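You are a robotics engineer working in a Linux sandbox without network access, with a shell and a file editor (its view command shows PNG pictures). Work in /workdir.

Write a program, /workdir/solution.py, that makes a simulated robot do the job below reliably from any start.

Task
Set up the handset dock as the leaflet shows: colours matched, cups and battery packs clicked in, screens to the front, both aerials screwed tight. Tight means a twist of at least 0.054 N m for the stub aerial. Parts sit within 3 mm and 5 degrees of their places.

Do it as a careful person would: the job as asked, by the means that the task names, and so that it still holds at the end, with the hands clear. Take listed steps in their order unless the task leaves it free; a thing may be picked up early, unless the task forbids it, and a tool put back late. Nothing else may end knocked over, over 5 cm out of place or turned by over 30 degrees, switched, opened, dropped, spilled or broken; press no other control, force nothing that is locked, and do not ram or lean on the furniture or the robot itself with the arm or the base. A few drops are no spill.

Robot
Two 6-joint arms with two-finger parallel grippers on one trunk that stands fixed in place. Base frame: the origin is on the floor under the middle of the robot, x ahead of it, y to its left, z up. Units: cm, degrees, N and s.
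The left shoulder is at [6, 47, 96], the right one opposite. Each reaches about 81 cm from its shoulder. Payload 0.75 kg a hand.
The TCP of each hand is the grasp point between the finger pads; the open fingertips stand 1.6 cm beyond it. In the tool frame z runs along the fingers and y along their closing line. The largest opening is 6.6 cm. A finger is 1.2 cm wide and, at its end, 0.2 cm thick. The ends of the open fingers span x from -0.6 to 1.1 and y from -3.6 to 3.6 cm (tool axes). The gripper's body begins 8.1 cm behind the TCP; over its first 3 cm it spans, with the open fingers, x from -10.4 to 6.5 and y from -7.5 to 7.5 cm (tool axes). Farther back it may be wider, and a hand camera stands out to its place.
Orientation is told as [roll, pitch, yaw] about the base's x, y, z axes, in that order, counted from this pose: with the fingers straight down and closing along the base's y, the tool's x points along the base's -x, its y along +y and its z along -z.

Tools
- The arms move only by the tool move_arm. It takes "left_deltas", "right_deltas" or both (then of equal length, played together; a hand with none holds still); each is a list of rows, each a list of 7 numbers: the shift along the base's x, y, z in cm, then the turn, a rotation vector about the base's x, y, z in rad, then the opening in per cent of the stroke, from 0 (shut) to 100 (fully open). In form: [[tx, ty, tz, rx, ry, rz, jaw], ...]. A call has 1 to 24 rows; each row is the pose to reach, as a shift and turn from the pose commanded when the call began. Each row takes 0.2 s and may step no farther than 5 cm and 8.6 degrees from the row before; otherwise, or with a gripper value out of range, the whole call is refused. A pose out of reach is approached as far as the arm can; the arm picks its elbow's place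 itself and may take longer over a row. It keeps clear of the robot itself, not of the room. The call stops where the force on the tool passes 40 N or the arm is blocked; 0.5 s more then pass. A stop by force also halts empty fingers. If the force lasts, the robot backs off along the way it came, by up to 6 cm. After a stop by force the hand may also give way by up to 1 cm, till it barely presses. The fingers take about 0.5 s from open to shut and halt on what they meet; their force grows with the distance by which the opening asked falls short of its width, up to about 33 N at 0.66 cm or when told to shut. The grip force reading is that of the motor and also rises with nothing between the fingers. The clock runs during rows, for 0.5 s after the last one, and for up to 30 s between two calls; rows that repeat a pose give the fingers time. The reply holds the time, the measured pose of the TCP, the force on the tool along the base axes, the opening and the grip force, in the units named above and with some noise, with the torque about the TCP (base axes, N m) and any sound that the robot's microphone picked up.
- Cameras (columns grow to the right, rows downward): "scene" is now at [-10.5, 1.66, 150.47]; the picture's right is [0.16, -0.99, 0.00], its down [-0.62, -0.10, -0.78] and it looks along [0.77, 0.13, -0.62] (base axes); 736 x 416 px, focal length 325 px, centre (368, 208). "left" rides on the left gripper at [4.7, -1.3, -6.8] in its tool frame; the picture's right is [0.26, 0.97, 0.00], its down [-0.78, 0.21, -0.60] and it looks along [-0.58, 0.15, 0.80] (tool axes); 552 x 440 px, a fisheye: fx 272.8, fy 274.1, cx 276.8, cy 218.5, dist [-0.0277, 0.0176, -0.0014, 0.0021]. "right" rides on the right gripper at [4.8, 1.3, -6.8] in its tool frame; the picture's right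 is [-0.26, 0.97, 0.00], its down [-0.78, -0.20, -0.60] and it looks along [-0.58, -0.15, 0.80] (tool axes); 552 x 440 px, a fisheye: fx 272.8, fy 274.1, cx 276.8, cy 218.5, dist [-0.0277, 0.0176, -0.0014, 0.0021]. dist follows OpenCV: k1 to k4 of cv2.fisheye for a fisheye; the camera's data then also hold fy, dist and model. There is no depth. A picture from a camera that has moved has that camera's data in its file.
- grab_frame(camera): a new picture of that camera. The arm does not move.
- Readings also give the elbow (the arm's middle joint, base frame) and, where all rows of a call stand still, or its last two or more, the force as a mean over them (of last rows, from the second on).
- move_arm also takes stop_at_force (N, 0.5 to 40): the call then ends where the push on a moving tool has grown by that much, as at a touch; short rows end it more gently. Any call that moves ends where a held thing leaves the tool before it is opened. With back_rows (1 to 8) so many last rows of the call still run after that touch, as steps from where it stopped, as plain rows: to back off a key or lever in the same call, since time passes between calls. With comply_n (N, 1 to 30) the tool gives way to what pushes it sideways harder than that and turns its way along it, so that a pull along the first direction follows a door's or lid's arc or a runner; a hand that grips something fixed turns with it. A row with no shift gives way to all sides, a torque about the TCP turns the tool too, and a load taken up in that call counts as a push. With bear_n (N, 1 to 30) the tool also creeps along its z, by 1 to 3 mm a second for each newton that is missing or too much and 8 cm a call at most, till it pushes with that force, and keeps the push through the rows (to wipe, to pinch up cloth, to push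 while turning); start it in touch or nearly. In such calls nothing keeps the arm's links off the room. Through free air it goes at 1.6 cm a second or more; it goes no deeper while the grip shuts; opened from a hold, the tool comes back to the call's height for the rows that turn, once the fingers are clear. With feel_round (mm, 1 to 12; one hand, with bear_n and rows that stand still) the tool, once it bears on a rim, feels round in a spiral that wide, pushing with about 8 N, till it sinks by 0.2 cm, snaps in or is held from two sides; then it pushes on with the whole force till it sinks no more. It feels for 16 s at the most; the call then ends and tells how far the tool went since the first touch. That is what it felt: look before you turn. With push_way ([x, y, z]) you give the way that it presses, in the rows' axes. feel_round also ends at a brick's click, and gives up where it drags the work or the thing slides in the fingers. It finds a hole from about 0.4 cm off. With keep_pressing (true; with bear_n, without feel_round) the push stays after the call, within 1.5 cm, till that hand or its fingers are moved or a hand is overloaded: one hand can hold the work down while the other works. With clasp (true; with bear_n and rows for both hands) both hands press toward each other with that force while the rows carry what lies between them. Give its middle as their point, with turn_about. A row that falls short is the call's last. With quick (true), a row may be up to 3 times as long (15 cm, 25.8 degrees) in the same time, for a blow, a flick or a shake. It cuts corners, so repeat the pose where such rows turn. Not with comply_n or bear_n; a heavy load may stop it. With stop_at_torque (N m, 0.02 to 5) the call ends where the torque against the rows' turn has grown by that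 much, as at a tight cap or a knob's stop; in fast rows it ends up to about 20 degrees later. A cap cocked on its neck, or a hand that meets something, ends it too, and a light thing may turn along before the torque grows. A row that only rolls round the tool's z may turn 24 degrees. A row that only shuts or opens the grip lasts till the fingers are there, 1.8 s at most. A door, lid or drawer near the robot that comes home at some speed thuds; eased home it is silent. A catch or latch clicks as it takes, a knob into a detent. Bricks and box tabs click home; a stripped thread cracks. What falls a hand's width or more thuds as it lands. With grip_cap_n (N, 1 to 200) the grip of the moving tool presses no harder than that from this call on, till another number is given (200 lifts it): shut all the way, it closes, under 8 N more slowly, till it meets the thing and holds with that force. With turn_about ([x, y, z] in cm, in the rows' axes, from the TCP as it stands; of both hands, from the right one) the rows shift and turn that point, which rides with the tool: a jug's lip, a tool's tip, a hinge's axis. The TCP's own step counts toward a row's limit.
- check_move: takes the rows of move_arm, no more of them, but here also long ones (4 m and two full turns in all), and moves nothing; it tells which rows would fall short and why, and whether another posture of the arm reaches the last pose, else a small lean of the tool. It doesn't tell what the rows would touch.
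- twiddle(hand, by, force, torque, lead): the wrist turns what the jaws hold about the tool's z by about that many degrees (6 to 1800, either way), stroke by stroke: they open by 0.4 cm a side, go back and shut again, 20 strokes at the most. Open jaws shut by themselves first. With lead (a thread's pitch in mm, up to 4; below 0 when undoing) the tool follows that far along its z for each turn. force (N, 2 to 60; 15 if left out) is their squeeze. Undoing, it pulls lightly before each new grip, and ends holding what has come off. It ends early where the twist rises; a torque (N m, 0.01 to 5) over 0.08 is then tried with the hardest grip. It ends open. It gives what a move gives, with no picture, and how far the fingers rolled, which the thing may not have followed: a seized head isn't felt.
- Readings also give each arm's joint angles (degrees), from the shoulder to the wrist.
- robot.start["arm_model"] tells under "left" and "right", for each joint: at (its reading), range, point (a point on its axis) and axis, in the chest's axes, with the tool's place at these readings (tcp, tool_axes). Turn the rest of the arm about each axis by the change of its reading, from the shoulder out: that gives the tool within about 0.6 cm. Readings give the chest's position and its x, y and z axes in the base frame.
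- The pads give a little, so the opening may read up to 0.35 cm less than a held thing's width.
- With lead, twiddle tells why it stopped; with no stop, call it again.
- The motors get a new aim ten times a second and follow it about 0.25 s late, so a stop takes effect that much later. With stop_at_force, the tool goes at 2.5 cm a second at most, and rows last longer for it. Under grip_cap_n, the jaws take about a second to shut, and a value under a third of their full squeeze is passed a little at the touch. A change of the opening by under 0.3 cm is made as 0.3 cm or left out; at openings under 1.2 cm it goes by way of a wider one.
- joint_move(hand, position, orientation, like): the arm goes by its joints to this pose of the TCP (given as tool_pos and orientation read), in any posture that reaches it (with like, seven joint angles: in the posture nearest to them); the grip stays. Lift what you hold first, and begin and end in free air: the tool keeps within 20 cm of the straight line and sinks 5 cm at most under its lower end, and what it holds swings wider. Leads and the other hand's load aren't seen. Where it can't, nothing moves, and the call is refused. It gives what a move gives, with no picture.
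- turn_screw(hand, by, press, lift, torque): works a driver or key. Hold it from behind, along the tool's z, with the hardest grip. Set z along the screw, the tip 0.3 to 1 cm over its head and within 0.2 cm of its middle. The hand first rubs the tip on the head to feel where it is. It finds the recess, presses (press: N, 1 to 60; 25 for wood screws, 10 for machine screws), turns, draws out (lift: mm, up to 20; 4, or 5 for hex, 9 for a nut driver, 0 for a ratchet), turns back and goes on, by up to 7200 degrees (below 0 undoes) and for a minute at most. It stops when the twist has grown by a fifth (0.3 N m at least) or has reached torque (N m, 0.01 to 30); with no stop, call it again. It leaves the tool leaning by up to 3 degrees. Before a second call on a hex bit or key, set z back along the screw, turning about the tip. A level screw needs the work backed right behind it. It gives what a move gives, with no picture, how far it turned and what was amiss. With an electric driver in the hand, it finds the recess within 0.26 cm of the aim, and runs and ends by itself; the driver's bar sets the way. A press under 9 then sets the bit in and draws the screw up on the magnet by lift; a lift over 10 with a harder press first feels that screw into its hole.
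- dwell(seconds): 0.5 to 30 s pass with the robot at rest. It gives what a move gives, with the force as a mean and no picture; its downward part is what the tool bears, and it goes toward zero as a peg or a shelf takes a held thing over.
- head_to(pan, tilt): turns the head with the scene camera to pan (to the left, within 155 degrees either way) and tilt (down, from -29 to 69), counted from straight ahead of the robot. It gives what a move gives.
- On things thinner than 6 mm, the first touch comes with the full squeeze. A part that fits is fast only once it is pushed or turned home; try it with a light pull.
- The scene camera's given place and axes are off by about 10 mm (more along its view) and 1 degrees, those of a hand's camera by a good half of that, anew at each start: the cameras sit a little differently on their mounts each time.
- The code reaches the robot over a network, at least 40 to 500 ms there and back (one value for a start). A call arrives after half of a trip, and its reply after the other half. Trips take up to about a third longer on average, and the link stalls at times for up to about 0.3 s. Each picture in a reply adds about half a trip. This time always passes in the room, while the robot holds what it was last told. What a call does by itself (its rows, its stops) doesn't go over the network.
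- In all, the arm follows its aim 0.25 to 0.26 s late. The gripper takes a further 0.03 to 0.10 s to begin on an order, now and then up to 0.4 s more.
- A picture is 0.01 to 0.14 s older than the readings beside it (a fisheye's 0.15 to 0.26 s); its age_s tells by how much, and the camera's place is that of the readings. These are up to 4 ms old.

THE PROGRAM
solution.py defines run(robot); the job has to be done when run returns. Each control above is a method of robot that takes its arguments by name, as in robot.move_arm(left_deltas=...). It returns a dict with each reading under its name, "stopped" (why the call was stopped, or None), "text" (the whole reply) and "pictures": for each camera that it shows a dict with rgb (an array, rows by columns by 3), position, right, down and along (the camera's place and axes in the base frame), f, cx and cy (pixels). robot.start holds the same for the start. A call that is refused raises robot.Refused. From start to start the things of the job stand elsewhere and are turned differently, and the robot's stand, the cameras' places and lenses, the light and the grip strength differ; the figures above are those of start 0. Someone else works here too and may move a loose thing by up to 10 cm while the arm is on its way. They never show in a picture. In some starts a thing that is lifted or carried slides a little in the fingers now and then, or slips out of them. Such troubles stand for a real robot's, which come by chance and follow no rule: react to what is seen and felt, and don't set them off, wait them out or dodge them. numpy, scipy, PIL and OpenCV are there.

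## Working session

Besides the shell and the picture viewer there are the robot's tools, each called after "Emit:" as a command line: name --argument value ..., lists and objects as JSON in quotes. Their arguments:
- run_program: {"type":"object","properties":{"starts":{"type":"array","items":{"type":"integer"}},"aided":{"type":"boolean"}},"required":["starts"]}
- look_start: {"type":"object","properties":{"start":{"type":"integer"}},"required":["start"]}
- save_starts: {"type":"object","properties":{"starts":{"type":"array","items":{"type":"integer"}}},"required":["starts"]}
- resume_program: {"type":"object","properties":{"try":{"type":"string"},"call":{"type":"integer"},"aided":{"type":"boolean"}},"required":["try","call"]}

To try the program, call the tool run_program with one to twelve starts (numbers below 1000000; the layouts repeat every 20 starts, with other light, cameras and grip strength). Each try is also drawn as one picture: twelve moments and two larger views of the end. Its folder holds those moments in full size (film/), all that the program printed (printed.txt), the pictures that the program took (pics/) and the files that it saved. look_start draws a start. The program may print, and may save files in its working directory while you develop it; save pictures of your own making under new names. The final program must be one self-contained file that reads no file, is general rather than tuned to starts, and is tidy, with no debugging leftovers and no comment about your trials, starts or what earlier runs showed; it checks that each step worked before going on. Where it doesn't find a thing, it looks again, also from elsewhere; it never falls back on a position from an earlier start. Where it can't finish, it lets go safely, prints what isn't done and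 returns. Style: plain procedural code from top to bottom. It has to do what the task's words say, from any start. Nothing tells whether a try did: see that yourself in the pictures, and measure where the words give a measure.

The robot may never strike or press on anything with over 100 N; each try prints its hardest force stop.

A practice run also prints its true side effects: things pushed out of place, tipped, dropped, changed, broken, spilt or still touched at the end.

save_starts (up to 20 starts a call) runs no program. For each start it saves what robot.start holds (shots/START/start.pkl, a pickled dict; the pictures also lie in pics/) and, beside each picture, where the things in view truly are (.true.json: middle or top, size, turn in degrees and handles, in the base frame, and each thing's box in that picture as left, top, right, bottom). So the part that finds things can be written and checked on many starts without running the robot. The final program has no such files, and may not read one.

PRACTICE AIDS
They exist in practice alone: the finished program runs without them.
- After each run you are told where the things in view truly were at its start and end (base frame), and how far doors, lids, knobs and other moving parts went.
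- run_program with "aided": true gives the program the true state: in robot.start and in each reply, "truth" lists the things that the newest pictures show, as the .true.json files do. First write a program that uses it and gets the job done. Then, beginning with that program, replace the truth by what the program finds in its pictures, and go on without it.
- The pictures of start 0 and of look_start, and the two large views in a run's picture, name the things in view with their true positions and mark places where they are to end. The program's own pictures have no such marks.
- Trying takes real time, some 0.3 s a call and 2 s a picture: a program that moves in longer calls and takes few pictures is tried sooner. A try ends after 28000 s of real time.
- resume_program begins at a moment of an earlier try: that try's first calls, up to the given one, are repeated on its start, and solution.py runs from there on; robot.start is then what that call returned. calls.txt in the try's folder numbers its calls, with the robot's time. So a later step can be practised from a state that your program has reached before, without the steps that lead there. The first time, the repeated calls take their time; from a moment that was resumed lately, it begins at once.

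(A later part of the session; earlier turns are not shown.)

```bash
cd /workdir; cat src/d_motion.py
```

```text
# ---------------------------------------------------------------- room to move

# Space off the board that is left to the leaflet, to whatever lies at the sides, and to the robot's stand.
KEEP_OUT = [(shift(41, 5, 0), np.array([19, 35, 30])), (shift(18, 67, 0), np.array([42, 20, 5])),
            (shift(18, -67, 0), np.array([42, 20, 7])), (shift(-47, 0, 0), np.array([23, 80, 10]))]


def fill(low, high, radius):
    """Spheres (x, y, z, radius) that fill a box."""
    low, high = np.add(low, radius), np.subtract(high, radius)
    counts = np.ceil(np.maximum(high - low, 0) / (1.5 * radius) - 0.01).astype(int) + 1
    centres = grid(*[np.linspace(a, b, n) if n > 1 else [(a + b) / 2] for a, b, n in zip(low, high, counts)])
    return np.c_[centres, np.full(len(centres), radius)]


def hand_spheres():
    """Spheres in tool axes; the last column tells to which side each goes when the fingers open."""
    finger = []
    for z in (1.4, 0.9, 0.3, -0.4, -1.2, -2.2, -3.4, -4.8, -6.6):
        half, inner, outer = (np.interp(-z, -FINGER[:, 0], FINGER[:, k]) for k in (1, 2, 3))
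        finger.append(fill([PAD[0] - half, inner, z], [PAD[0] + half, outer, z], (outer - inner) / 2))
    finger = np.vstack(finger)
    body = np.vstack([fill([-2.4, -7.7, -11.1], [2.8, 7.7, -8.0], 1.55), fill([-10.6, -2.4, -13], [-5.6, 2.4, -8.4], 1.4),
                      fill([3.6, -2.2, -9.4], [6.7, 2.2, -6.3], 1.2), fill([-6, -2, -14], [4, 2, -10], 2),
                      fill([-3.2, -3.2, -23], [3.2, 3.2, -10], 3.2)])
    return np.vstack([np.c_[spheres, np.full(len(spheres), side)]
                      for spheres, side in ((finger, 1), (finger * [1, -1, 1, 1], -1), (body, 0))])


HAND_SPHERES = hand_spheres()
HAND_SLOP = 0.1 * norm(HAND_SPHERES[:, :3] - 1.5 * Z)     # farther from the fingertips, more room is wanted


def other_hand(hand):
    return HANDS[hand == "left"]


def load_of(hand):
    return [thing for thing in parts() if rides_on(thing, hand)]


def hand_at(poses, gaps):
    """The centres of the hand's spheres at these tool poses and openings."""
    return apply(poses, HAND_SPHERES[:, :3] + np.multiply.outer(np.multiply.outer(gaps, HAND_SPHERES[:, 4] / 2), Y))


def arm_spheres(hand, joints, gap):
    """Centres and radii of spheres over hand and forearm, for each row of joint angles."""
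    base = ARM[hand]["base"]
    elbow, wrist, pose = links(joints + ARM[hand]["offset"])
    forearm = apply(base, wrist[:, None] + np.linspace(0.1, 1, 7)[:, None] * (elbow - wrist)[:, None])
    return np.concatenate([hand_at(base @ pose, gap), forearm], 1), np.r_[HAND_SPHERES[:, 3], [3.5] * 7]


def blocks_of(things):
    """The things as boxes: the pose of the middle and half the size."""
    blocks = []
    for thing in things:
        pose = where(thing)
        if thing["name"] == "dock":
            blocks.append((pose @ shift(0, 0, DOCK_TOP / 2), thing["half"] * [1, 1, 0] + DOCK_TOP / 2 * Z))
            blocks += [(pose @ shift(x, y, DOCK_TOP), np.array([0.5, 0.5, STUD_HEIGHT])) for x, y in STUDS.values()]
        else:
            blocks.append((pose @ shift(*thing["middle"]), thing["half"]))
    return blocks


def room(centres, radii, wanted, blocks):
    """For each row of spheres, the smallest gap to the blocks as a share of the gap wanted; 1 at most."""
    least = np.ones(len(centres))
    lowest, highest = (centres - (radii + wanted)[:, None]).min(1), (centres + (radii + wanted)[:, None]).max(1)
    for pose, half in blocks:
        reach = np.abs(pose[:3, :3]) @ half
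        near = np.flatnonzero(((lowest < pose[:3, 3] + reach) & (highest > pose[:3, 3] - reach)).all(1) & (least > -1))
        outside = np.abs((centres[near] - pose[:3, 3]) @ pose[:3, :3]) - half
        gaps = norm(np.maximum(outside, 0)) + np.minimum(outside.max(2), 0) - radii
        least[near] = np.minimum(least[near], (gaps / wanted).min(1))
    return least


def hand_room(poses, gaps, things):
    """The room that the hand has among the things when it works at these poses."""
    centres, body = hand_at(poses, gaps), HAND_SPHERES[:, 4] == 0
    return np.minimum(room(centres, HAND_SPHERES[:, 3], 0.3 + HAND_SLOP, blocks_of(things)),
                      room(centres[:, body], HAND_SPHERES[body, 3], HAND_SLOP[body], KEEP_OUT))


def travel_room(hand, joints, gap):
    """The room that the arm and its load have when they pass through these joint angles."""
    load, other = load_of(hand), other_hand(hand)
    centres, radii = arm_spheres(hand, joints, gap)
    wanted = 4 + np.r_[HAND_SLOP, [2] * 7]
    for thing in load:
        spheres = fill(thing["middle"] - thing["half"], thing["middle"] + thing["half"], min(thing["half"].min(), 0.9))
        carried = apply(tool(hand, joints) @ inv(tool(hand)) @ where(thing), spheres[:, :3])
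        centres, radii, wanted = np.concatenate([centres, carried], 1), np.r_[radii, spheres[:, 3]], np.r_[wanted, [4.5] * len(spheres)]
    blocks = blocks_of(thing for thing in placed() if not rides_on(thing, hand)) + KEEP_OUT
    if LINK["unknown"] > 0:
        blocks.append((shift(0, 0, 0), np.array([40, 70, LINK["unknown"]])))
    others, sizes = arm_spheres(other, sensed(other)[None], opening(other))
    blocks += [(shift(*point), np.full(3, size + 1)) for point, size in zip(others[0, ::2], sizes[::2]) if size > 1]
    return room(centres, radii, wanted, blocks)


# ---------------------------------------------------------------- moving

def call(tool_name, **arguments):
    reply = getattr(LINK["robot"], tool_name)(**arguments)
    LINK["reading"] = reply
    LINK["clicks"] += any(word in line for line in reply["text"].splitlines() if "heard" in line for word in ("snap", "click"))
    dev_call(tool_name, arguments, reply)  # DEV
    return reply


def dense(path, step=3.5):
    """The path of joint angles with enough points put between for the tool to make only small steps."""
    points = [path[:1]]
    for start, end in zip(path, path[1:]):
        poses = links(np.linspace(start, end, 9))[2]
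        length = norm(np.diff(poses[:, :3, 3], axis=0)).max() / step
        swing = Rotation.from_matrix(poses[1:, :3, :3] @ np.swapaxes(poses[:-1, :3, :3], 1, 2)).magnitude().max() / 0.125
        points.append(np.linspace(start, end, 2 + int(8 * max(length, swing)))[1:])
    return np.vstack(points)


def send(hand, path, rest=0, **options):
    """Commands the joints along the path. Tells whether the robot went through with it."""
    arm = ARM[hand]
    path = np.array([arm["aim"], *path] + [path[-1]] * rest)
    path[1:, 2], path[1:, 4] = np.maximum(path[1:, 2], np.radians(17)), np.maximum(path[1:, 4], np.radians(10))
    path = dense(path)[1:]
    for piece in np.array_split(path, (len(path) + 23) // 24):
        start = links(arm["aim"])[2]
        rows = [[*between(start, pose).tolist(), 100 * arm["jaw"] / WIDEST] for pose in links(piece)[2]]
        reply = call("move_arm", **{hand + "_deltas": rows}, **options)
        arm["aim"] = piece[-1]
        if reply["stopped"] or "out of reach" in reply["text"]:
            arm["aim"], arm["astray"] = sensed(hand), True
            return False
    return True


def set_aim(hand, joints):
    """Goes to these joint angles by an absolute command, after which the robot's aim is known for sure."""
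    pose = SHOULDER[hand] @ links(joints)[2]
    angles = Rotation.from_matrix(pose[:3, :3] @ STRAIGHT_DOWN).as_euler("xyz", degrees=True)
    like = np.insert(np.degrees(joints * JOINT_SIGNS[hand]), 2, 0)
    try:
        reply = call("joint_move", hand=hand, position=pose[:3, 3].tolist(), orientation=angles.tolist(), like=like.tolist())
    except LINK["robot"].Refused:
        return
    ARM[hand].update(aim=sensed(hand) if reply["stopped"] else joints, astray=bool(reply["stopped"]))


def grip(hand, width, **options):
    ARM[hand]["jaw"] = float(np.clip(width, 0, WIDEST))
    return send(hand, [ARM[hand]["aim"]], 1, **options)


def route(hand, goal, gap):
    """The least risky way to the goal on which the arm first rises by its shoulder and at last sinks by it."""
    start, shoulder = sensed(hand), np.eye(6)[1]
    rises = grid(*[[0, 0.1, 0.22, 0.36, 0.55]] * 2)
    best = np.inf, None
    for first, second in rises[np.argsort(rises.sum(1))]:
        path = np.array([start, start - first * shoulder, goal - second * shoulder, goal])
        if best[0] > 0.1 * (first + second):
            risk = (np.exp(6 - 6 * travel_room(hand, dense(path, 1.8), gap)) - 1).sum() / 400
            best = min(best, (risk + 0.1 * (first + second), path), key=lambda pair: pair[0])
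    return best[1]


def learn_bias(hand, start, least, rate):
    """Joints that have just come from the start by more than the least angle show how far off their aim they settle."""
    arm, here = ARM[hand], sensed(hand)
    lag = arm["aim"] - here
    bias = np.clip(arm["bias"], lag - PLAY, lag + PLAY)
    bias = np.where(np.abs(here - start) > least, bias + rate * (lag - PLAY * np.sign(here - start) - bias), bias)
    arm["bias"] = np.clip(bias, arm["bias"] - 0.012, arm["bias"] + 0.012)


def travel(hand, goal, jaw=None):
    """Goes through free air to these joint angles. Tells whether it got there."""
    arm = ARM[hand]
    if not np.isfinite(goal).all():
        return False
    if arm["astray"]:
        set_aim(hand, sensed(hand) + arm["bias"] - 0.02 * np.eye(6)[1])
    if jaw is not None:
        arm["jaw"] = jaw
    way = route(hand, goal, max(arm["jaw"], opening(hand)))
    path, trailing, origin = [], np.zeros(6), way[0]
    for start, end, step in zip(way, way[1:], (2, 3.5, 2)):
        if norm(end - start) > 0:
            moving = np.abs(end - start) > CLOSE_ENOUGH
            trailing, origin = np.where(moving, PLAY * np.sign(end - start), trailing), np.where(moving, start, origin)
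            path += list(dense(np.array([start, end, end]), step)[1:] + trailing + arm["bias"])
    went = send(hand, path or [arm["aim"]])
    if went:
        learn_bias(hand, origin, 0.03, 0.4)
    return went


def park(hand):
    if np.abs(sensed(hand) - PARKED).max() > 0.1:
        travel(hand, PARKED)


def give_for(hand, force, point):
    """How far beyond their place the joints must be aimed for the tool to push with this force at this point."""
    joints = sensed(hand)
    poses = tool(hand, np.vstack([joints, joints + 1e-5 * np.eye(6)]))
    places = apply(poses, apply(inv(poses[0]), point)) / 100
    return (places[1:] - places[0]) / 1e-5 @ force / STIFFNESS


def nudge(hand, target, push=None, point=None, step=1.0, rest=0):
    """One straight move to the target that allows for the play in the joints; in touch, with a push (N) at a point."""
    arm, start, here = ARM[hand], sensed(hand), tool(hand)
    way = between(here, target)
    count = 1 + int(max(norm(way[:3]) / step, norm(way[3:]) / (0.08 * step)))
    path = joints_for(hand, moved(here, np.outer(np.arange(1, count + 1) / count, way), here[:3, 3])) - start
    path = path[np.isfinite(path).all(1)]
    if not len(path):
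        return False
    if push is not None:
        path += give_for(hand, np.asarray(push, float), target[:3, 3] if point is None else point)
    side = np.sign(path[-1]) * (np.abs(path[-1]) > CLOSE_ENOUGH)
    went = send(hand, start + path * np.abs(side) + arm["bias"] + PLAY * side, rest)
    if went and push is None:
        learn_bias(hand, start, 1.2 * CLOSE_ENOUGH, 0.4)
        stuck = np.abs(sensed(hand) - start) <= 1.2 * CLOSE_ENOUGH
        arm["bias"] = arm["bias"] + 0.3 * stuck * side * np.minimum(np.abs(path[-1]), 0.002)
    return went


def settle(hand, target, within, tries, point=PAD, upright=0.5):
    """Nudges till a point of the tool is within so many cm of its target; errors in height count by `upright`."""
    for attempt in range(tries + 1):
        error = between(tool(hand), target, point)
        if norm(error[:3] * [1, 1, upright]) < within and norm(error[3:]) < 0.008 + 0.05 * within:
            return True
        if attempt == tries or not nudge(hand, target):
            return False


def lifted(pose, height):
    return frame(place=np.multiply.outer(height, Z)) @ pose


def descend(hand, target, within=0.12):
    """Comes straight down on the target from above it. Tells whether nothing was in the way."""
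    height = tool(hand)[2, 3] - target[2, 3]
    settle(hand, lifted(target, height), 2 * within, 3, upright=0.2)
    for stop in np.linspace(height, 0.3, 2 + int(height / 2.2))[1:]:
        if not nudge(hand, lifted(target, stop)):
            return False
        if tool(hand)[2, 3] - target[2, 3] > stop + 0.9:
            bias = ARM[hand]["bias"]
            nudge(hand, lifted(target, stop))
            if tool(hand)[2, 3] - target[2, 3] > stop + 0.9:
                ARM[hand]["bias"] = bias
                return False
        settle(hand, lifted(target, stop), 2.5 * within, 2, upright=0)
    return True


def rise(hand, height):
    """Goes straight up, or as far as the arm reaches."""
    target = lifted(tool(hand), height)
    nudge(hand, lifted(tool(hand), min(height, 1.5)), step=0.5)
    return nudge(hand, target, step=1.5, rest=1)


# ---------------------------------------------------------------- looking about

def viewpoints(hand, point, nearest, farthest, count=900):
    """Joint angles from which the hand's camera has a clear view of the point, with their costs and the camera's places."""
    lean = np.c_[RANDOM.normal(0, 0.5, (count, 2)), np.zeros(count)]
    axes = rot(lean) @ turn(Z, RANDOM.uniform(0, 360, count))[:, :3, :3] @ STRAIGHT_DOWN
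    eye, distance = ARM[hand]["mount"][:3, 3], RANDOM.uniform(nearest, farthest, count)
    poses = frame(axes, point) @ frame(place=-eye - np.outer(distance, unit(np.array([-0.33, -0.04 * eye[1], 1]))))
    joints, eyes = joints_for(hand, poses), apply(poses, eye)
    cost = strain(joints)
    keep = np.flatnonzero(np.isfinite(cost) & (eyes[:, 2] - point[2] > 0.3 * distance))
    keep = keep[travel_room(hand, joints[keep], WIDEST) >= 0.8]
    scene = [(thing, pose) for thing, pose in present_scene() if (np.abs(apply(inv(pose), point) - thing["middle"]) > thing["half"] + 0.3).any()]
    keep = keep[cast(scene, point, unit(eyes[keep] - point))["depth"] > distance[keep]]
    return joints[keep], cost[keep], eyes[keep]


def look_at(point, hands=HANDS, distances=(15, 24), unlike=(), steep=1):
    """A picture of the point by whichever of the hands can best take it, from another side than these pictures."""
    choices = []
    for hand in hands:
        joints, cost, eyes = viewpoints(hand, point, *distances)
        cost = cost + 0.25 * np.abs(joints - sensed(hand)).max(1) + 0.04 * norm(eyes - point) - steep * unit(eyes - point)[:, 2]
        for picture in unlike:
            cost += 4 * np.maximum(unit(eyes - point) @ unit(picture["pose"][:3, 3] - point) - 0.5, 0)
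        if len(cost):
            choices.append((cost.min(), hand, joints[cost.argmin()]))
    if not choices:
        return []
    _, hand, joints = min(choices, key=lambda choice: choice[0])
    if not load_of(other_hand(hand)):
        park(other_hand(hand))
    travel(hand, joints, WIDEST)
    return [look(hand)]


def find_dock():
    """The dock's pose in the robot's base frame, or None."""
    tilts = [(0, 52), (0, 42), (20, 50), (-20, 50), (0, 62)]
    for pan, tilt in tilts:
        call("head_to", pan=pan, tilt=tilt)
        picture = grab("scene")

        def score(poses):
            return dock_likeness(picture, inv(picture["pose"]) @ poses)
        guesses = grid(np.arange(24, 76, 1.5), np.arange(-30, 31, 2.0), [70, 75, 80], [-24, -12, 0, 12, 24])
        poses = frame(place=guesses[:, :3]) @ turn(Z, guesses[:, 3])
        scores = np.concatenate([score(some) for some in np.array_split(poses, 10)])
        pose, merit = climb(score, poses[np.argsort(-scores)[:8]], [1, 1, 2, 0, 0, 0.08], np.zeros(3))
        picture["pose"] = inv(pose) @ picture["pose"]
        camera = fit([picture], [(THINGS["dock"], FIXED)], 2, leeway([2, 2, 3], [0.3, 0.3, 4]))[0]
        dev_note("dock", merit, pose[:3, 3], THINGS["dock"]["support"], (given_pose(picture) @ inv(camera))[:3, 3])  # DEV
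        if merit > 0.6 and THINGS["dock"]["support"] > 0.4:
            return given_pose(picture) @ inv(camera)
    return None


def solve_arm(hand, shots, base):
    """Fits the arm's base, its joints' offsets and its camera's mount to where the camera was seen to be."""
    joints, cameras = (np.array(column) for column in zip(*shots))
    spread = np.r_[2, 2, 2, 0.015, 0.015, 0.04, 0.03, 0.03, 0.03, 0.06, 0.06, 0.06, 0.4, 0.4, 0.6, 0.007, 0.007, 0.007]

    def model(values):
        values = values * spread
        return dict(base=moved(base, values[:6], np.zeros(3)), offset=values[6:12],
                    mount=MOUNT[hand] @ frame(rot(values[15:]), values[12:15]))

    def misfit(values):
        arm = model(values)
        error = arm["base"] @ links(joints + arm["offset"])[2] @ arm["mount"] @ inv(cameras)
        return np.r_[np.c_[error[:, :3, 3] / 0.06, Rotation.from_matrix(error[:, :3, :3]).as_rotvec() / 0.004].ravel(), values]
    values = least_squares(misfit, np.zeros(18)).x
    values = least_squares(misfit, values, loss="soft_l1").x
    ARM[hand].update(model(values))
    dev_note("arm", hand, len(shots), "rms", np.sqrt((misfit(values)[:-18].reshape(-1, 6) ** 2).mean(0)), values * spread)  # DEV
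    return np.abs(misfit(values)[:-18]).reshape(-1, 6).max(1)


def calibrate(hand):
    """Views the dock from many postures. Returns the pictures, or None if the arm could not be pinned down."""
    dock, base, shots, pictures, tried = THINGS["dock"], ARM[hand]["base"], [], [], [PARKED]
    side = 1 if hand == "left" else -1
    for attempt in range(22):
        point = np.array([0, side * RANDOM.uniform(-3, 12), DOCK_TOP + 1.5])
        joints, cost, eyes = viewpoints(hand, point, 22, 32)
        if not len(joints):
            continue
        novelty = norm((joints[:, None] - tried) * [3, 1.5, 1.5, 1, 1.5, 0.6]).min(1) * min(attempt / 2, 1)
        cost += 0.5 * np.abs(joints - sensed(hand)).max(1) - 2 * novelty - 3 * np.minimum(unit(eyes - point)[:, 2], 0.8)
        tried.append(joints[cost.argmin()])
        travel(hand, tried[-1], WIDEST)
        picture = look(hand)
        if len(shots) < 5:
            spread, wrist = np.array([1.5, 1.5, 1.5, 0.07, 0.07, 0.07]), apply(picture["pose"], -8 * Z)
            guesses = moved(picture["pose"], RANDOM.normal(size=(3000, 6)) * spread, wrist)
            picture["pose"], _ = climb(lambda poses: dock_likeness(picture, inv(poses)), guesses, spread / 2, 25 * Z, 7)
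        camera = fit([picture], [(dock, FIXED)], 10, leeway(2, 4))[0]
        dev_note("view", np.degrees(picture["joints"]), dock["support"], dock["shown"])  # DEV
        if dock["support"] > 0.55 and dock["shown"] > 200:
            shots.append((picture["joints"], camera))
            pictures.append(picture)
            misfits = solve_arm(hand, shots, base)
            if len(shots) > 5 and misfits.max() > 6:
                del shots[misfits.argmax()], pictures[misfits.argmax()]
                misfits = solve_arm(hand, shots, base)
            if len(shots) >= 10 and misfits.max() <= 6:
                for picture, (_, camera) in zip(pictures, shots):
                    picture["pose"] = camera
                return pictures
    return None
```

```bash
cd /workdir; cat src/e_a_plan.py src/e_b_handle.py src/e_bb_seat.py
```

```text
# ---------------------------------------------------------------- planning grasps

# For each kind: closing axis, width, the point between the pads, how far the fingertips reach past it, and a cost.
GRIPS = dict(
    handset=[(Y, 5.2, (0, 0, z), 0.7, 0.06 * abs(z - 6.5)) for z in (3, 5, 7, 9, 11)],
    cup=[(X, 3.8, (0, y, 1.8), 0.7, 0.3 * abs(y)) for y in (-1.5, 0, 1.5)] + [(X, 3.8, (0, 0, 2.1), 0.1, 0.7)]
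    + [(Z, 4.2, (0, y, 2.1), 0.5, 0.7) for y in (-2.85, 2.85)] + [(Y, 6.2, (0, 0, 2.1), 0.6, 1.5)],
    pack=[(Y, 4.2, (1.55, 0, z), 0.65, 0.3 * abs(z)) for z in (-1.5, 0, 1.5)]
    + [(Y, 4.2, (1.15, 0, z), 0.15, 1.0) for z in (-1.5, 1.5)],
    stylus=[(Y, 0.98, (0, 0, 9.0), 0.7, 0.1), (Y, 0.74, (0, 0, 6.8), 0.7, 0), (Y, 0.74, (0, 0, 6), 0.1, 0.7)],
    aerial=[(Y, 1.08, (0, 0, z), 0.7, 0.04 * abs(z - 6)) for z in (7.6, 6)] + [(Y, 1.08, (0, 0, 5.5), 0.2, 0.7)])


def grasps_of(thing):
    """Tool poses in the thing's axes, with the widths, the openings to come with, and the costs."""
    poses, widths, costs = [], [], []
    for closing, width, point, past, cost in GRIPS[thing["kind"]]:
        for side in (closing, -closing):
            along = np.roll(closing, 1)
            axes = turn(closing, np.arange(0, 360, 15)) @ frame(np.c_[np.cross(side, along), side, along])
            poses += list(shift(*point) @ axes @ shift(-PAD[0], 0, past - FINGER[0, 0]))
            widths, costs = widths + [width] * len(axes), costs + [cost] * len(axes)
    poses, widths = np.array(poses), np.array(widths)
    jaws = np.minimum(widths + 2.4, WIDEST)
    own = hand_room(where(thing) @ poses, jaws, [other for other in placed() if other is thing or rides_on(other, thing["name"])])
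    keep = own > 0.25
    return dict(pose=poses[keep], width=widths[keep], jaw=jaws[keep], cost=(costs + (1 - own) ** 2)[keep])


def spins_of(thing):
    """The turns that leave the thing looking the same."""
    return turn(Z, np.arange(0, 360, 15 if thing["is_rod"] else 360))


def hover_height(thing, poses, tools):
    """How far above these tool poses the fingertips, and the thing in them, are clear of what they work on."""
    top = apply(poses, corners(thing))[..., 2].max(-1)
    return np.maximum(top - apply(tools, FINGER[0, 0] * Z)[..., 2] + 1.5, 4.5)


def rate(hand, thing, tools, jaws, heights):
    """What it costs the hand to work on the thing at these tool poses and come from so far above them."""
    cost = np.full(len(tools), np.inf)
    index = np.flatnonzero(tools[:, 2, 2] < 0.2)
    cost[index] = strain(joints_for(hand, tools[index])) + 0.15 * (1 + tools[index, 2, 2])
    index = np.flatnonzero(np.isfinite(cost))
    cost[index] += 0.3 * strain(joints_for(hand, lifted(tools[index], heights[index])), 26)
    index = np.flatnonzero(np.isfinite(cost))
    others = [other for other in placed() if other is not thing and not rides_on(other, thing["name"])]
    for some in np.array_split(index, 1 + len(index) // 3000):
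        space = hand_room(tools[some], jaws[some], others)
        cost[some] += np.where(space > 0.2, 2 * (1 - space) ** 2, np.inf)
    return cost


def rate_grasps(hand, thing, poses, grasps):
    """For each pose of the thing and each grasp, the least cost, and the pose spun so as to have it."""
    spun = poses[:, None, None] @ spins_of(thing)[:, None]
    tools = spun @ grasps["pose"]
    shape = tools.shape[:3]
    cost = rate(hand, thing, tools.reshape(-1, 4, 4), np.broadcast_to(grasps["jaw"], shape).ravel(),
                hover_height(thing, spun, tools).ravel()).reshape(shape)
    return cost.min(1), spun[np.arange(len(poses))[:, None], cost.argmin(1), 0]


def free_stations(thing):
    """Poses in which the thing could be set down on the board for a new grasp, and their costs."""
    spheres = fill(thing["middle"] - thing["half"], thing["middle"] + thing["half"], min(thing["half"].min(), 1.3))
    blocks = blocks_of(other for other in placed()
                       if other["kind"] != "ground" and other is not thing and not rides_on(other, thing["name"]))
    poses, costs = [], []
    for up, cost in RESTS[thing["kind"]]:
        if cost is not None:
            yaws = [0] if thing["is_rod"] and up is Z else np.arange(0, 360, 30)
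            some = resting(thing, up, grid([-12.5, 0], np.arange(-36, 37, 6.0), yaws))
            keep = (ground_height(apply(some, corners(thing)) * 1.02) == 0).all(1)
            keep &= room(apply(some, spheres[:, :3]), spheres[:, 3], np.full(len(spheres), 2.2), blocks) >= 1
            poses += list(some[keep])
            costs += [cost] * keep.sum()
    return np.array(poses).reshape(-1, 4, 4), np.array(costs)


def plan(thing, goal):
    """The first move on the cheapest way to bring the thing to the goal, setting it down for new grasps if need be.

    Returns the hand, the grasp, the poses to take it from and to, and whether that is the goal; None if there is no way.
    """
    grasps = grasps_of(thing)
    poses, rest_costs = np.array([where(thing), goal]), np.zeros(2)
    for with_stations in (False, True):
        if with_stations:
            poses, rest_costs = (np.concatenate(pair) for pair in zip((poses, rest_costs), free_stations(thing)))
        costs, spun = (np.stack(column, 1) for column in zip(*[rate_grasps(hand, thing, poses, grasps) for hand in HANDS]))
        costs = costs + grasps["cost"] / 2
        costs[0] += thing.get("shunned", 0)
        costs[1] = 1.5 * costs[1] + 0.8 * grasps["cost"] + 0.4 * (1 + (goal @ grasps["pose"])[:, 2, 2])
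        to_go = np.full(len(poses), np.inf)
        to_go[1] = 0
        for _ in range(3 * with_stations):
            onward = (costs + to_go[:, None, None]).min(0)
            to_go[2:] = (costs[2:] + onward).min((1, 2)) + 1.5 + rest_costs[2:]
        total = costs[0] + costs + (to_go + 0.01 * norm(poses[:, :3, 3] - poses[0, :3, 3]))[:, None, None]
        if total.min() < 2:
            break
    if not np.isfinite(total.min()):
        return None
    stop, side, k = np.unravel_index(total.argmin(), total.shape)
    grasp = {key: value[k] for key, value in grasps.items()}
    dev_note("plan", thing["name"], HANDS[side], "total", total.min(), "pick", costs[0, side, k], "place", costs[stop, side, k], "to", apply(poses[stop], thing["middle"]), poses[stop][2, :3], "grasp", apply(grasp["pose"], PAD), "dir", (spun[0, side, k] @ grasp["pose"])[:3, 2], (spun[stop, side, k] @ grasp["pose"])[:3, 2], np.degrees(joints_for(HANDS[side], spun[stop, side, k] @ grasp["pose"])).round())  # DEV
    return HANDS[side], grasp, spun[0, side, k], spun[stop, side, k], stop == 1


# ---------------------------------------------------------------- handling parts

def confirm(thing, pictures, blur=8):
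    """Fits a loose thing to new pictures; where it isn't as expected, searches them. Tells whether it was seen."""
    before = centre(thing)
    fit(pictures, [(thing, rest_leeway(thing, where(thing)))], blur)
    if is_confirmed(thing) and colour_match(pictures, thing) > 0.5:
        return True
    return search(thing, pictures, before[:2] - 12, before[:2] + 12)


def find(thing, near):
    """Looks for a thing from several sides, first near this place and then all over the table."""
    pictures = []
    for _ in range(3):
        pictures += look_at(near * [1, 1, 0] + 2 * Z, HANDS, (24, 34), pictures)
        if len(pictures) > 1 and search(thing, pictures, near[:2] - 14, near[:2] + 14):
            return True
    for _ in range(2):
        for x, y in grid([-12, 6], [-36, -18, 0, 18, 36]):
            pictures += look_at(np.array([x, y, 2.0]), HANDS, (26, 36), pictures[-1:])
        if search(thing, pictures) or search(thing, pictures, (-23, -55), (30, 55)):
            return True
    return False


def holds(hand, thing):
    return thing["on"] == hand and opening(hand) > min(0.8 * thing["half"].min(), 0.3)


def in_fingers(hand):
    """The leeway of a thing in the fingers: it can slide and turn between the pads, but hardly across them."""
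    return leeway([0.25, 0.08, 0.25], [1.5, 4, 1.5], tool(hand)[:3, :3])


def inspect(hand, thing, beside=()):
    """Sees how the thing lies in the fingers, and where these others lie. Tells whether it is still held."""
    if not holds(hand, thing):
        return False
    picture, before = look(hand), thing["at"]
    others = [(other, leeway([0.25, 0.25, 0.02], [0.1, 0.1, 1.5])) for other in beside]
    fit([picture], [(thing, in_fingers(hand))] + others, 8)
    if not is_confirmed(thing):
        thing["at"], images = before, [evidence(picture, thing)]
        axes, pad = tool(hand), apply(tool(hand), PAD)
        steps = RANDOM.normal(size=(600, 6)) * [0.8, 0, 0.8, 0, 0.35, 0]
        poses = moved(where(thing), np.c_[steps[:, :3] @ axes[:3, :3].T, steps[:, 3:] @ axes[:3, :3].T], pad)
        scores = silhouette_score(thing, [picture], images, poses)
        best = 0, before
        for pose in poses[np.argsort(-scores)[:4]]:
            set_pose(thing, pose)
            fit([picture], [(thing, in_fingers(hand) / 4)], 14)
            best = max(best, (thing["support"], thing["at"]), key=lambda pair: pair[0])
        thing["support"], thing["at"] = best
    return is_confirmed(thing)


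def pick(hand, thing, grasp):
    """Takes the thing with this grasp and lifts it. Tells whether the hand then holds it."""
    planned = where(thing) @ grasp["pose"]
    height = hover_height(thing, where(thing), planned)
    park(other_hand(hand))
    if not travel(hand, joints_for(hand, lifted(planned, height)), grasp["jaw"]):
        return False
    for stage in ("over", "at"):
        if not confirm(thing, [look(hand)]):
            break
        targets = where(thing) @ spins_of(thing) @ grasp["pose"]
        target = min(targets, key=lambda pose: norm(between(planned, pose)[3:]))
        error = between(planned, target, PAD)
        if norm(error[:3]) > (1.0 if stage == "over" else 0.5) or norm(error[3:]) > 0.2:
            break
        planned = target
        if stage == "over" and not descend(hand, lifted(target, 0.1), 0.2):
            break
        if stage == "at":
            settle(hand, target, 0.13, 5, upright=0.7)
            grip(hand, 0, grip_cap_n=200)
            if abs(opening(hand) + 0.1 - grasp["width"]) > 0.35:
                grip(hand, grasp["jaw"])
                break
            attach(thing, hand, target @ inv(grasp["pose"]))
            error = between(target, tool(hand), PAD)
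            across = tool(hand)[:3, 1]
            error = np.r_[across * (error[:3] @ across), error[3:] - across * (error[3:] @ across)]
            set_pose(thing, moved(where(thing), error, apply(target, PAD)))
            rise(hand, height)
            return True
    rise(hand, planned[2, 3] + height - tool(hand)[2, 3])
    return False


def carry(hand, thing, pose, beside=()):
    """Brings the held thing over this pose. Tells whether it got there with it."""
    target = pose @ inv(thing["at"])
    height = hover_height(thing, pose, target)
    for share in (1, 0.85, 0.7):
        joints = joints_for(hand, lifted(target, share * height))
        if np.isfinite(strain(joints, 20)):
            return travel(hand, joints) and inspect(hand, thing, beside)
    return False


def let_go(hand, thing, jaw, onto=None):
    """Eases the hand, opens it and draws it up."""
    nudge(hand, tool(hand), push=np.zeros(3))
    height = hover_height(thing, where(thing), tool(hand))
    attach(thing, onto)
    grip(hand, jaw)
    rise(hand, height)


def put_down(hand, thing, pose, jaw):
    """Sets the held thing, which hangs over this pose, down in it."""
    target = pose @ inv(thing["at"])
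    foot = apply(inv(target), apply(pose, thing["middle"]) * [1, 1, 0])
    descend(hand, lifted(target, 0.3), 0.25)
    settle(hand, lifted(target, 0.4), 0.2, 3, foot)
    for depth in (0, 0.15, 0.4, 0.7):
        before = tool(hand)[2, 3]
        nudge(hand, lifted(target, -depth), push=np.zeros(3))
        dev_part("down", hand, thing, pose)  # DEV
        if tool(hand)[2, 3] < target[2, 3] - 0.1 or (depth > 0 and tool(hand)[2, 3] > max(before - 0.03, 0) and tool(hand)[2, 3] < target[2, 3] + 0.3):
            break
    let_go(hand, thing, jaw)
    set_pose(thing, moved(pose, np.r_[(centre(thing) - apply(pose, thing["middle"])) * [1, 1, 0], 0, 0, 0], np.zeros(3)))


def lose(hand, thing):
    """Gives up on the thing being in the hand, and looks for it."""
    near = centre(thing)
    thing.update(on=None, at=None)
    grip(hand, WIDEST)
    return find(thing, near)


def fetch(thing, goal_of, beside):
    """Brings a loose thing over its goal. Returns the hand that holds it there and the opening to let go with, or None."""
    for _ in range(12):
        if not is_placed(thing) and not find(thing, thing["last_seen"]):
            return None
        thing["last_seen"] = centre(thing)
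        move = plan(thing, goal_of())
        if move is None:
            return None
        hand, grasp, start, stop, is_goal = move
        set_pose(thing, start)
        if not pick(hand, thing, grasp):
            continue
        if not carry(hand, thing, stop, beside if is_goal else ()):
            dev_note("LOST", thing["name"], opening(hand))  # DEV
            lose(hand, thing)
        elif is_goal:
            return hand, grasp["jaw"], stop
        else:
            put_down(hand, thing, stop, grasp["jaw"])
            confirm(thing, [look(hand)])
    return None


# ---------------------------------------------------------------- seating parts

def socket_error(thing, goal, socket, point=(0, 0, 0)):
    """How far the thing is from its goal, in the socket's axes: the shift at a point of the socket, and the turn."""
    return between(np.eye(4), inv(socket) @ where(thing) @ inv(goal) @ socket, point)


def slip_in(hand, thing, seat, half, depth, corner, beside, firmly):
    """Brings a box-shaped plug into its socket: one corner dips in, slides into the socket's corner, and the rest follows.

    seat() gives the thing's goal and the socket: the middle of its floor, with z up. Tells whether the plug went in.
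    """
    outward = np.r_[corner, 0]
    tip = outward * np.r_[half, 0]

    def aim(lean, inset, height):
        goal, socket = seat()
        step = np.r_[height * Z - inset * outward, np.cross(Z, outward / np.r_[half, 1]) * 0.15 * lean]
        return socket @ moved(np.eye(4), step, tip) @ inv(socket) @ goal @ inv(thing["at"])

    def push(lean, inset, height, down, aside):
        socket = seat()[1]
        nudge(hand, aim(lean, inset, height), socket[:3, :3] @ (aside * outward - down * Z), apply(socket, tip), rest=1)
        dev_seat(f"push {lean} {inset} {height:.2f} {down} {aside}", hand, thing, seat, tip)  # DEV
        return socket_error(thing, *seat(), tip)

    descend(hand, aim(1, 0.35, depth + 0.7), 0.2)
    if not inspect(hand, thing, beside):
        return False
    point = apply(inv(aim(1, 0.35, depth)) @ seat()[1], tip + depth * Z)
    settle(hand, aim(1, 0.35, depth + 0.3), 0.15, 6, point)
    dev_seat("hover", hand, thing, seat, tip)  # DEV
    for height, down in ((depth - 0.05, 0), (depth - 0.3, 0), (depth - 0.35, 2.5)):
        error = push(1, 0.35, height, down, 0)
    for aside in firmly * np.array([0.3, 0.6, 1]):
        error = push(1, 0, depth - 0.45, 3, aside)
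        if (error[:2] * corner).max() > 0.3:
            return False
    for lean in (0.5, 0):
        push(lean, 0, depth - 0.5, 3.5, 0.75 * firmly)
    error = push(0, 0, depth - 0.68, 4, 0)
    look(hand)  # DEV
    return socket_error(thing, *seat())[2] < depth - 0.2


def press_home(hand, thing, seat, most=31):
    """Presses the held thing straight down, harder and harder, till it clicks."""
    clicks = LINK["clicks"]
    for force in np.arange(7, most + 1, 4):
        goal, socket = seat()
        went = nudge(hand, goal @ inv(thing["at"]), -force * Z, socket[:3, 3], rest=2)
        dev_seat(f"press {force}", hand, thing, seat)  # DEV
        if LINK["clicks"] > clicks or not went:
            break
    return LINK["clicks"] > clicks


def lower_into(hand, thing, seat, depth, beside, aside=np.zeros(3)):
    """Lowers the held thing straight into a socket that is so deep. Tells whether it went down to the floor."""
    def aim(height):
        goal, socket = seat()
        return socket @ shift(*(height * Z + aside)) @ inv(socket) @ goal @ inv(thing["at"])

    descend(hand, aim(depth + 0.6), 0.2)
    if not inspect(hand, thing, beside):
        return False
    foot = apply(inv(aim(0)), seat()[1][:3, 3])
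    settle(hand, aim(depth + 0.3), 0.1, 8, foot)
    dev_seat("hover", hand, thing, seat)  # DEV
    for height in np.r_[depth - 0.1, depth - 0.45, np.linspace(depth - 0.9, 0, 1 + int(depth / 0.9))]:
        for force in (0, 2, 4):
            nudge(hand, aim(height), -force * Z, apply(tool(hand), foot))
            dev_seat(f"lower {height:.2f} {force}", hand, thing, seat)  # DEV
            if socket_error(thing, *seat())[2] < height + 0.35:
                break
        else:
            return False
    nudge(hand, aim(0), -4 * Z, apply(tool(hand), foot), rest=1)
    dev_seat("floor", hand, thing, seat)  # DEV
    return True
```

```bash
cd /workdir; cat src/e_c_job.py src/x_2.py src/dev.py; cat dev/l.sh dev/mk.sh
```

```text
# ---------------------------------------------------------------- the job

def wake(robot):
    LINK.update(robot=robot, reading=robot.start, clicks=0, unknown=13)
    add_kit()
    dev_wrap(robot)  # DEV
    for hand in HANDS:
        ARM[hand] = dict(base=SHOULDER[hand], offset=np.zeros(6), mount=MOUNT[hand], aim=sensed(hand), astray=True,
                         bias=np.radians([0, 0.2, -0.7, 0, 0, 0]), jaw=WIDEST)
        ARM[hand]["given_mount"] = inv(tool(hand)) @ given_pose(robot.start["pictures"][hand])


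def survey():
    """Finds the dock, calibrates the arms on it and looks for all parts. Tells whether work can begin."""
    for hand in HANDS:
        set_aim(hand, PARKED)
    dock = find_dock()
    if dock is None:
        return False
    for hand in HANDS:
        ARM[hand]["base"] = inv(dock) @ SHOULDER[hand]
    pictures = []
    for hand, side in zip(HANDS, (1, -1)):
        if not calibrate(hand):
            return False
        for x, y in ((-10, 16), (2, 24), (2, 35), (-9, 32)):
            pictures += look_at(np.array([x, side * y, 2.0]), [hand], (27, 34), pictures[-1:], steep=3)
        park(hand)
    for kind in ("handset", "cup", "stylus", "pack", "aerial"):
        for thing in of_kind(kind):
            thing["last_seen"] = centre(thing) if search(thing, pictures) else np.zeros(3)
            dev_note(thing["name"], thing["last_seen"])  # DEV
    if all(is_placed(thing) for thing in parts()):
        LINK["unknown"] = 0
    LINK["working"] = True  # DEV
    return True


def cup_seat(colour):
    return where(THINGS["dock"]) @ shift(0, BAYS[colour], DOCK_TOP - POCKET_DEPTH)


def handset_seat(colour):
    return cup_seat(colour) @ shift(0, 0, CUP_FLOOR)


def pack_seat(handset, proud=0.0):
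    return where(handset) @ shift(BAY_FLOOR + proud, 0, 7.21)


def stylus_seat(colour):
    return where(THINGS["dock"]) @ shift(-3.6, BAYS[colour] - 5, DOCK_TOP - 2.0)


def aerial_seat(side):
    return where(THINGS["dock"]) @ shift(*STUDS[side], DOCK_TOP + NUT_HEIGHT)


CORNERS = np.array([(1, 1), (-1, -1), (1, -1), (-1, 1)])


def toward_shoulder(hand, socket):
    return np.sign(apply(inv(socket), ARM[hand]["base"][:3, 3])[:2])


def fit_cup(colour):
    cup, dock = THINGS[colour + " cup"], THINGS["dock"]

    def seat():
        return cup_seat(colour), cup_seat(colour)
    held = fetch(cup, lambda: cup_seat(colour), [dock])
    if held is None:
        return False
    hand, jaw, _ = held
    for attempt in range(4):
        corner = toward_shoulder(hand, seat()[1]) * CORNERS[attempt]
        dev_note("ATTEMPT", cup["name"], hand, attempt, corner)
        if slip_in(hand, cup, seat, np.array([1.9, 3.1]), POCKET_DEPTH, corner, [dock], 2.6):
            clicked = press_home(hand, cup, seat)
            dev_note("CLICK" if clicked else "NOCLICK")
            if clicked:
                break
        rise(hand, 3)
    let_go(hand, cup, jaw, "dock")
    set_pose(cup, cup_seat(colour))
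    cup["done"] = True
    look(hand)


def lay_pack(handset, pack):
    def seat():
        return pack_seat(handset), pack_seat(handset) @ turn(Y, 90)
    held = fetch(pack, lambda: pack_seat(handset, 0.4), [handset])
    if held is None:
        return False
    hand, jaw, _ = held
    for attempt in range(4):
        corner = toward_shoulder(hand, seat()[1]) * CORNERS[attempt]
        dev_note("ATTEMPT", pack["name"], hand, attempt, corner)
        if slip_in(hand, pack, seat, np.array([3.02, 1.8]), 1.3 - BAY_FLOOR, corner, [handset], 1.2):
            break
        rise(hand, 3)
    inspect(hand, pack, [handset])
    dev_seat("END", hand, pack, seat)
    let_go(hand, pack, jaw, handset["name"])
    picture = look(hand)
    set_pose(pack, pack_seat(handset, 0.4))
    fit([picture], [(handset, SLIDING)])
    fit([picture], [(pack, LOOSE)])
    dev_seat("LEFT", hand, pack, seat)
    set_pose(pack, pack_seat(handset, 0.4))


def stand_handset(colour):
    handset, dock = THINGS[colour + " handset"], THINGS["dock"]

    def seat():
        return handset_seat(colour), handset_seat(colour)
    held = fetch(handset, lambda: handset_seat(colour), [dock])
    if held is None:
        return False
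    hand, jaw, _ = held
    for attempt in range(4):
        dev_note("ATTEMPT", handset["name"], hand, attempt)
        if lower_into(hand, handset, seat, 3.4, [dock]):
            break
        rise(hand, 3)
    inspect(hand, handset, [dock])
    dev_seat("END", hand, handset, seat)
    let_go(hand, handset, jaw, "dock")
    fit([look(hand)], [(handset, LOOSE)])
    dev_seat("LEFT", hand, handset, seat)
    set_pose(handset, handset_seat(colour))


def run(robot):
    wake(robot)
    if survey():
        for colour in ("green", "blue", "yellow"):
            fit_cup(colour)
        for colour, pack in zip(("green", "blue", "yellow"), of_kind("pack")):
            lay_pack(THINGS[colour + " handset"], pack)
            stand_handset(colour)
        for hand in HANDS:
            park(hand)
        look("left")


import pickle as _pk, time as _tm, os as _os
np.set_printoptions(suppress=True, linewidth=220, precision=2)
DEV = dict(n=0, calls=0, fits=0)


def dev_note(*a):
    a = [round(float(x), 2) if isinstance(x, (float, np.floating)) else x for x in a]
    open('log.txt', 'a').write(f"[{DEV['calls']} {LINK['reading']['t']:.0f}s cpu{_tm.process_time():.0f}] " + ' '.join(map(str, a)) + '\n')


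def dev_state():
    return dict(ARM={h: dict(a) for h, a in ARM.items()}, things={n: {k: t[k] for k in t if k not in ('low', 'high', 'outline', 'paint', 'tint', 'is_rod', 'planes', 'owner', 'middle', 'half')} for n, t in THINGS.items()},
                link={k: v for k, v in LINK.items() if k not in ('robot', 'reading', 'pattern')}, reading={k: v for k, v in LINK['reading'].items() if k not in ('pictures', 'text', 'truth', 'arm_model')}, calls=DEV['calls'])


def dev_picture(camera, picture):
    DEV['calls'] += 1
    picture['id'] = (DEV['calls'], camera)
    _pk.dump((DEV['calls'], dev_state()), open('states.pkl', 'ab'))


def dev_fit(pictures, movable, poses, steps):
    DEV['fits'] += 1
    _pk.dump(dict(n=DEV['fits'], pics=[(p.get('id'), p['pose']) for p in pictures], names=[t['name'] for t, _ in movable], prior=[w for _, w in movable], poses=poses, steps=steps, state=dev_state()), open('fits.pkl', 'ab'))
    dev_note('    fit', DEV['fits'], [p.get('id', (0,))[0] for p in pictures], *[f"| {t['name']} {t['support']:.2f} {t['shown']:.0f} {s[:3]} {np.degrees(s[3:]).round(1)}" for (t, _), s in zip(movable, steps)],
             'cam', steps[len(movable), :3], np.degrees(steps[len(movable), 3:]).round(1))
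    if len(pictures) == 1 and pictures[0].get('id', (0,))[0] == DEV['calls'] and LINK.get('working'):
        for t, _ in movable:
            dev_truth(t)


_STD = ('tool_pos', 'orientation', 'contact_force', 'mean force', 'moment', 'finger_gap', 'finger_force', 'joint angles', 'elbow', 'joints allow')


def dev_call(name, arguments, reply):
    DEV['calls'] += 1
    odd = [l for l in reply['text'].split('\n') if l and not any(s in l for s in _STD) and not l.startswith(('t:', 'chest', 'head pan', 'truth', 'stops so far'))]
    if odd or reply['stopped']:
        dev_note('  !!', name, reply['stopped'], odd)
    h = arguments.get('hand') or ('left' if 'left_deltas' in arguments else 'right')
    if 'aim' in ARM.get(h, {}):
        _pk.dump(dict(n=DEV['calls'], h=h, name=name, q=sensed(h), tool=tool(h), bias=ARM[h]['bias'], before=ARM[h]['aim'], rows=arguments.get(h + '_deltas'),
                      F=reply.get(h + '_mean force', reply[h + '_contact_force']), M=reply[h + '_moment'], gap=opening(h), t=reply['t']), open('calls.pkl', 'ab'))


def dev_part(tag, hand, thing, goal, point=(0, 0, 0)):
    e = between(np.eye(4), inv(goal) @ where(thing), point)
    r = LINK['reading']
    dev_note('      ', tag, e[:3], np.degrees(e[3:]).round(1), 'F', np.round(r.get(hand + '_mean force', r[hand + '_contact_force'])), 'M', r[hand + '_moment'], 'gap', opening(hand))


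def dev_restore(path, calls):
    f = open(path, 'rb')
    while True:
        n, s = _pk.load(f)
        if n == calls:
            break
    ARM.update(s['ARM']); LINK.update(s['link']); DEV['calls'] = 0
    for n, t in s['things'].items():
        THINGS[n].update(t)


def dev_seat(tag, hand, thing, seat, point=(0, 0, 0)):
    e = socket_error(thing, *seat(), point)
    r = LINK['reading']
    dev_note('      ', tag, e[:3], np.degrees(e[3:]).round(1), 'F', np.round(r.get(hand + '_mean force', r[hand + '_contact_force'])), 'gap', opening(hand))


def dev_wrap(robot):
    plain = robot.grab_frame

    def grab_frame(camera):
        r = plain(camera=camera)
        DEV['truth'] = r.get('truth')
        return r
    robot.grab_frame = grab_frame
    for t in robot.start.get('truth') or []:
        if t['name'] == 'charging dock' and 'origin' not in LINK:
            LINK['origin'] = np.array([t['centre'][0], t['centre'][1], 75.6])


def dev_truth(thing, tag=''):
    name = {'pack': 'battery pack', 'aerial': 'stub aerial', 'fixture': 'charging dock'}.get(thing['kind'], thing['name'])
    found = [t for t in DEV.get('truth') or [] if t['name'] == name]
    if found and 'origin' in LINK and is_placed(thing):
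        t = min(found, key=lambda t: norm(t['centre'] - LINK['origin'] - centre(thing)))
        dev_note('      TRUTH', tag, thing['name'], t['centre'] - LINK['origin'], 'mine-true', centre(thing) - t['centre'] + LINK['origin'], 'yaw', t['yaw'] + 90, 'tilt', t.get('tilt'))
# usage: l.sh RUN_startS [from-pattern] [max lines] [exclude-pattern] ; shows the log after the survey
awk -v p="${2:-plan}" '$0~p{on=1} on' /workdir/runs/$1*/log.txt | grep -Ev "guess|${4:-zzz}" | sed -e 's/ cpu[0-9]*//; s/  */ /g; s/\[ /[/g; s/ \]/]/g; s/ cam \[.*//; s/-0\. /0. /g; s/\. / /g; s/\.\]/]/g' | cut -c1-210 | head -${3:-150}
# usage: mk.sh [job file] ; "final" strips the DEV lines
cd /workdir/src
if [ "$1" = final ]; then cat a_base.py b_shapes.py c_vision.py d_motion.py e_*.py | grep -v '# DEV$' > ../solution.py
else cat a_base.py dev.py b_shapes.py c_vision.py d_motion.py e_*.py $1 > ../solution.py; fi
cd ..; python3 -c "import solution" && wc -l solution.py
```

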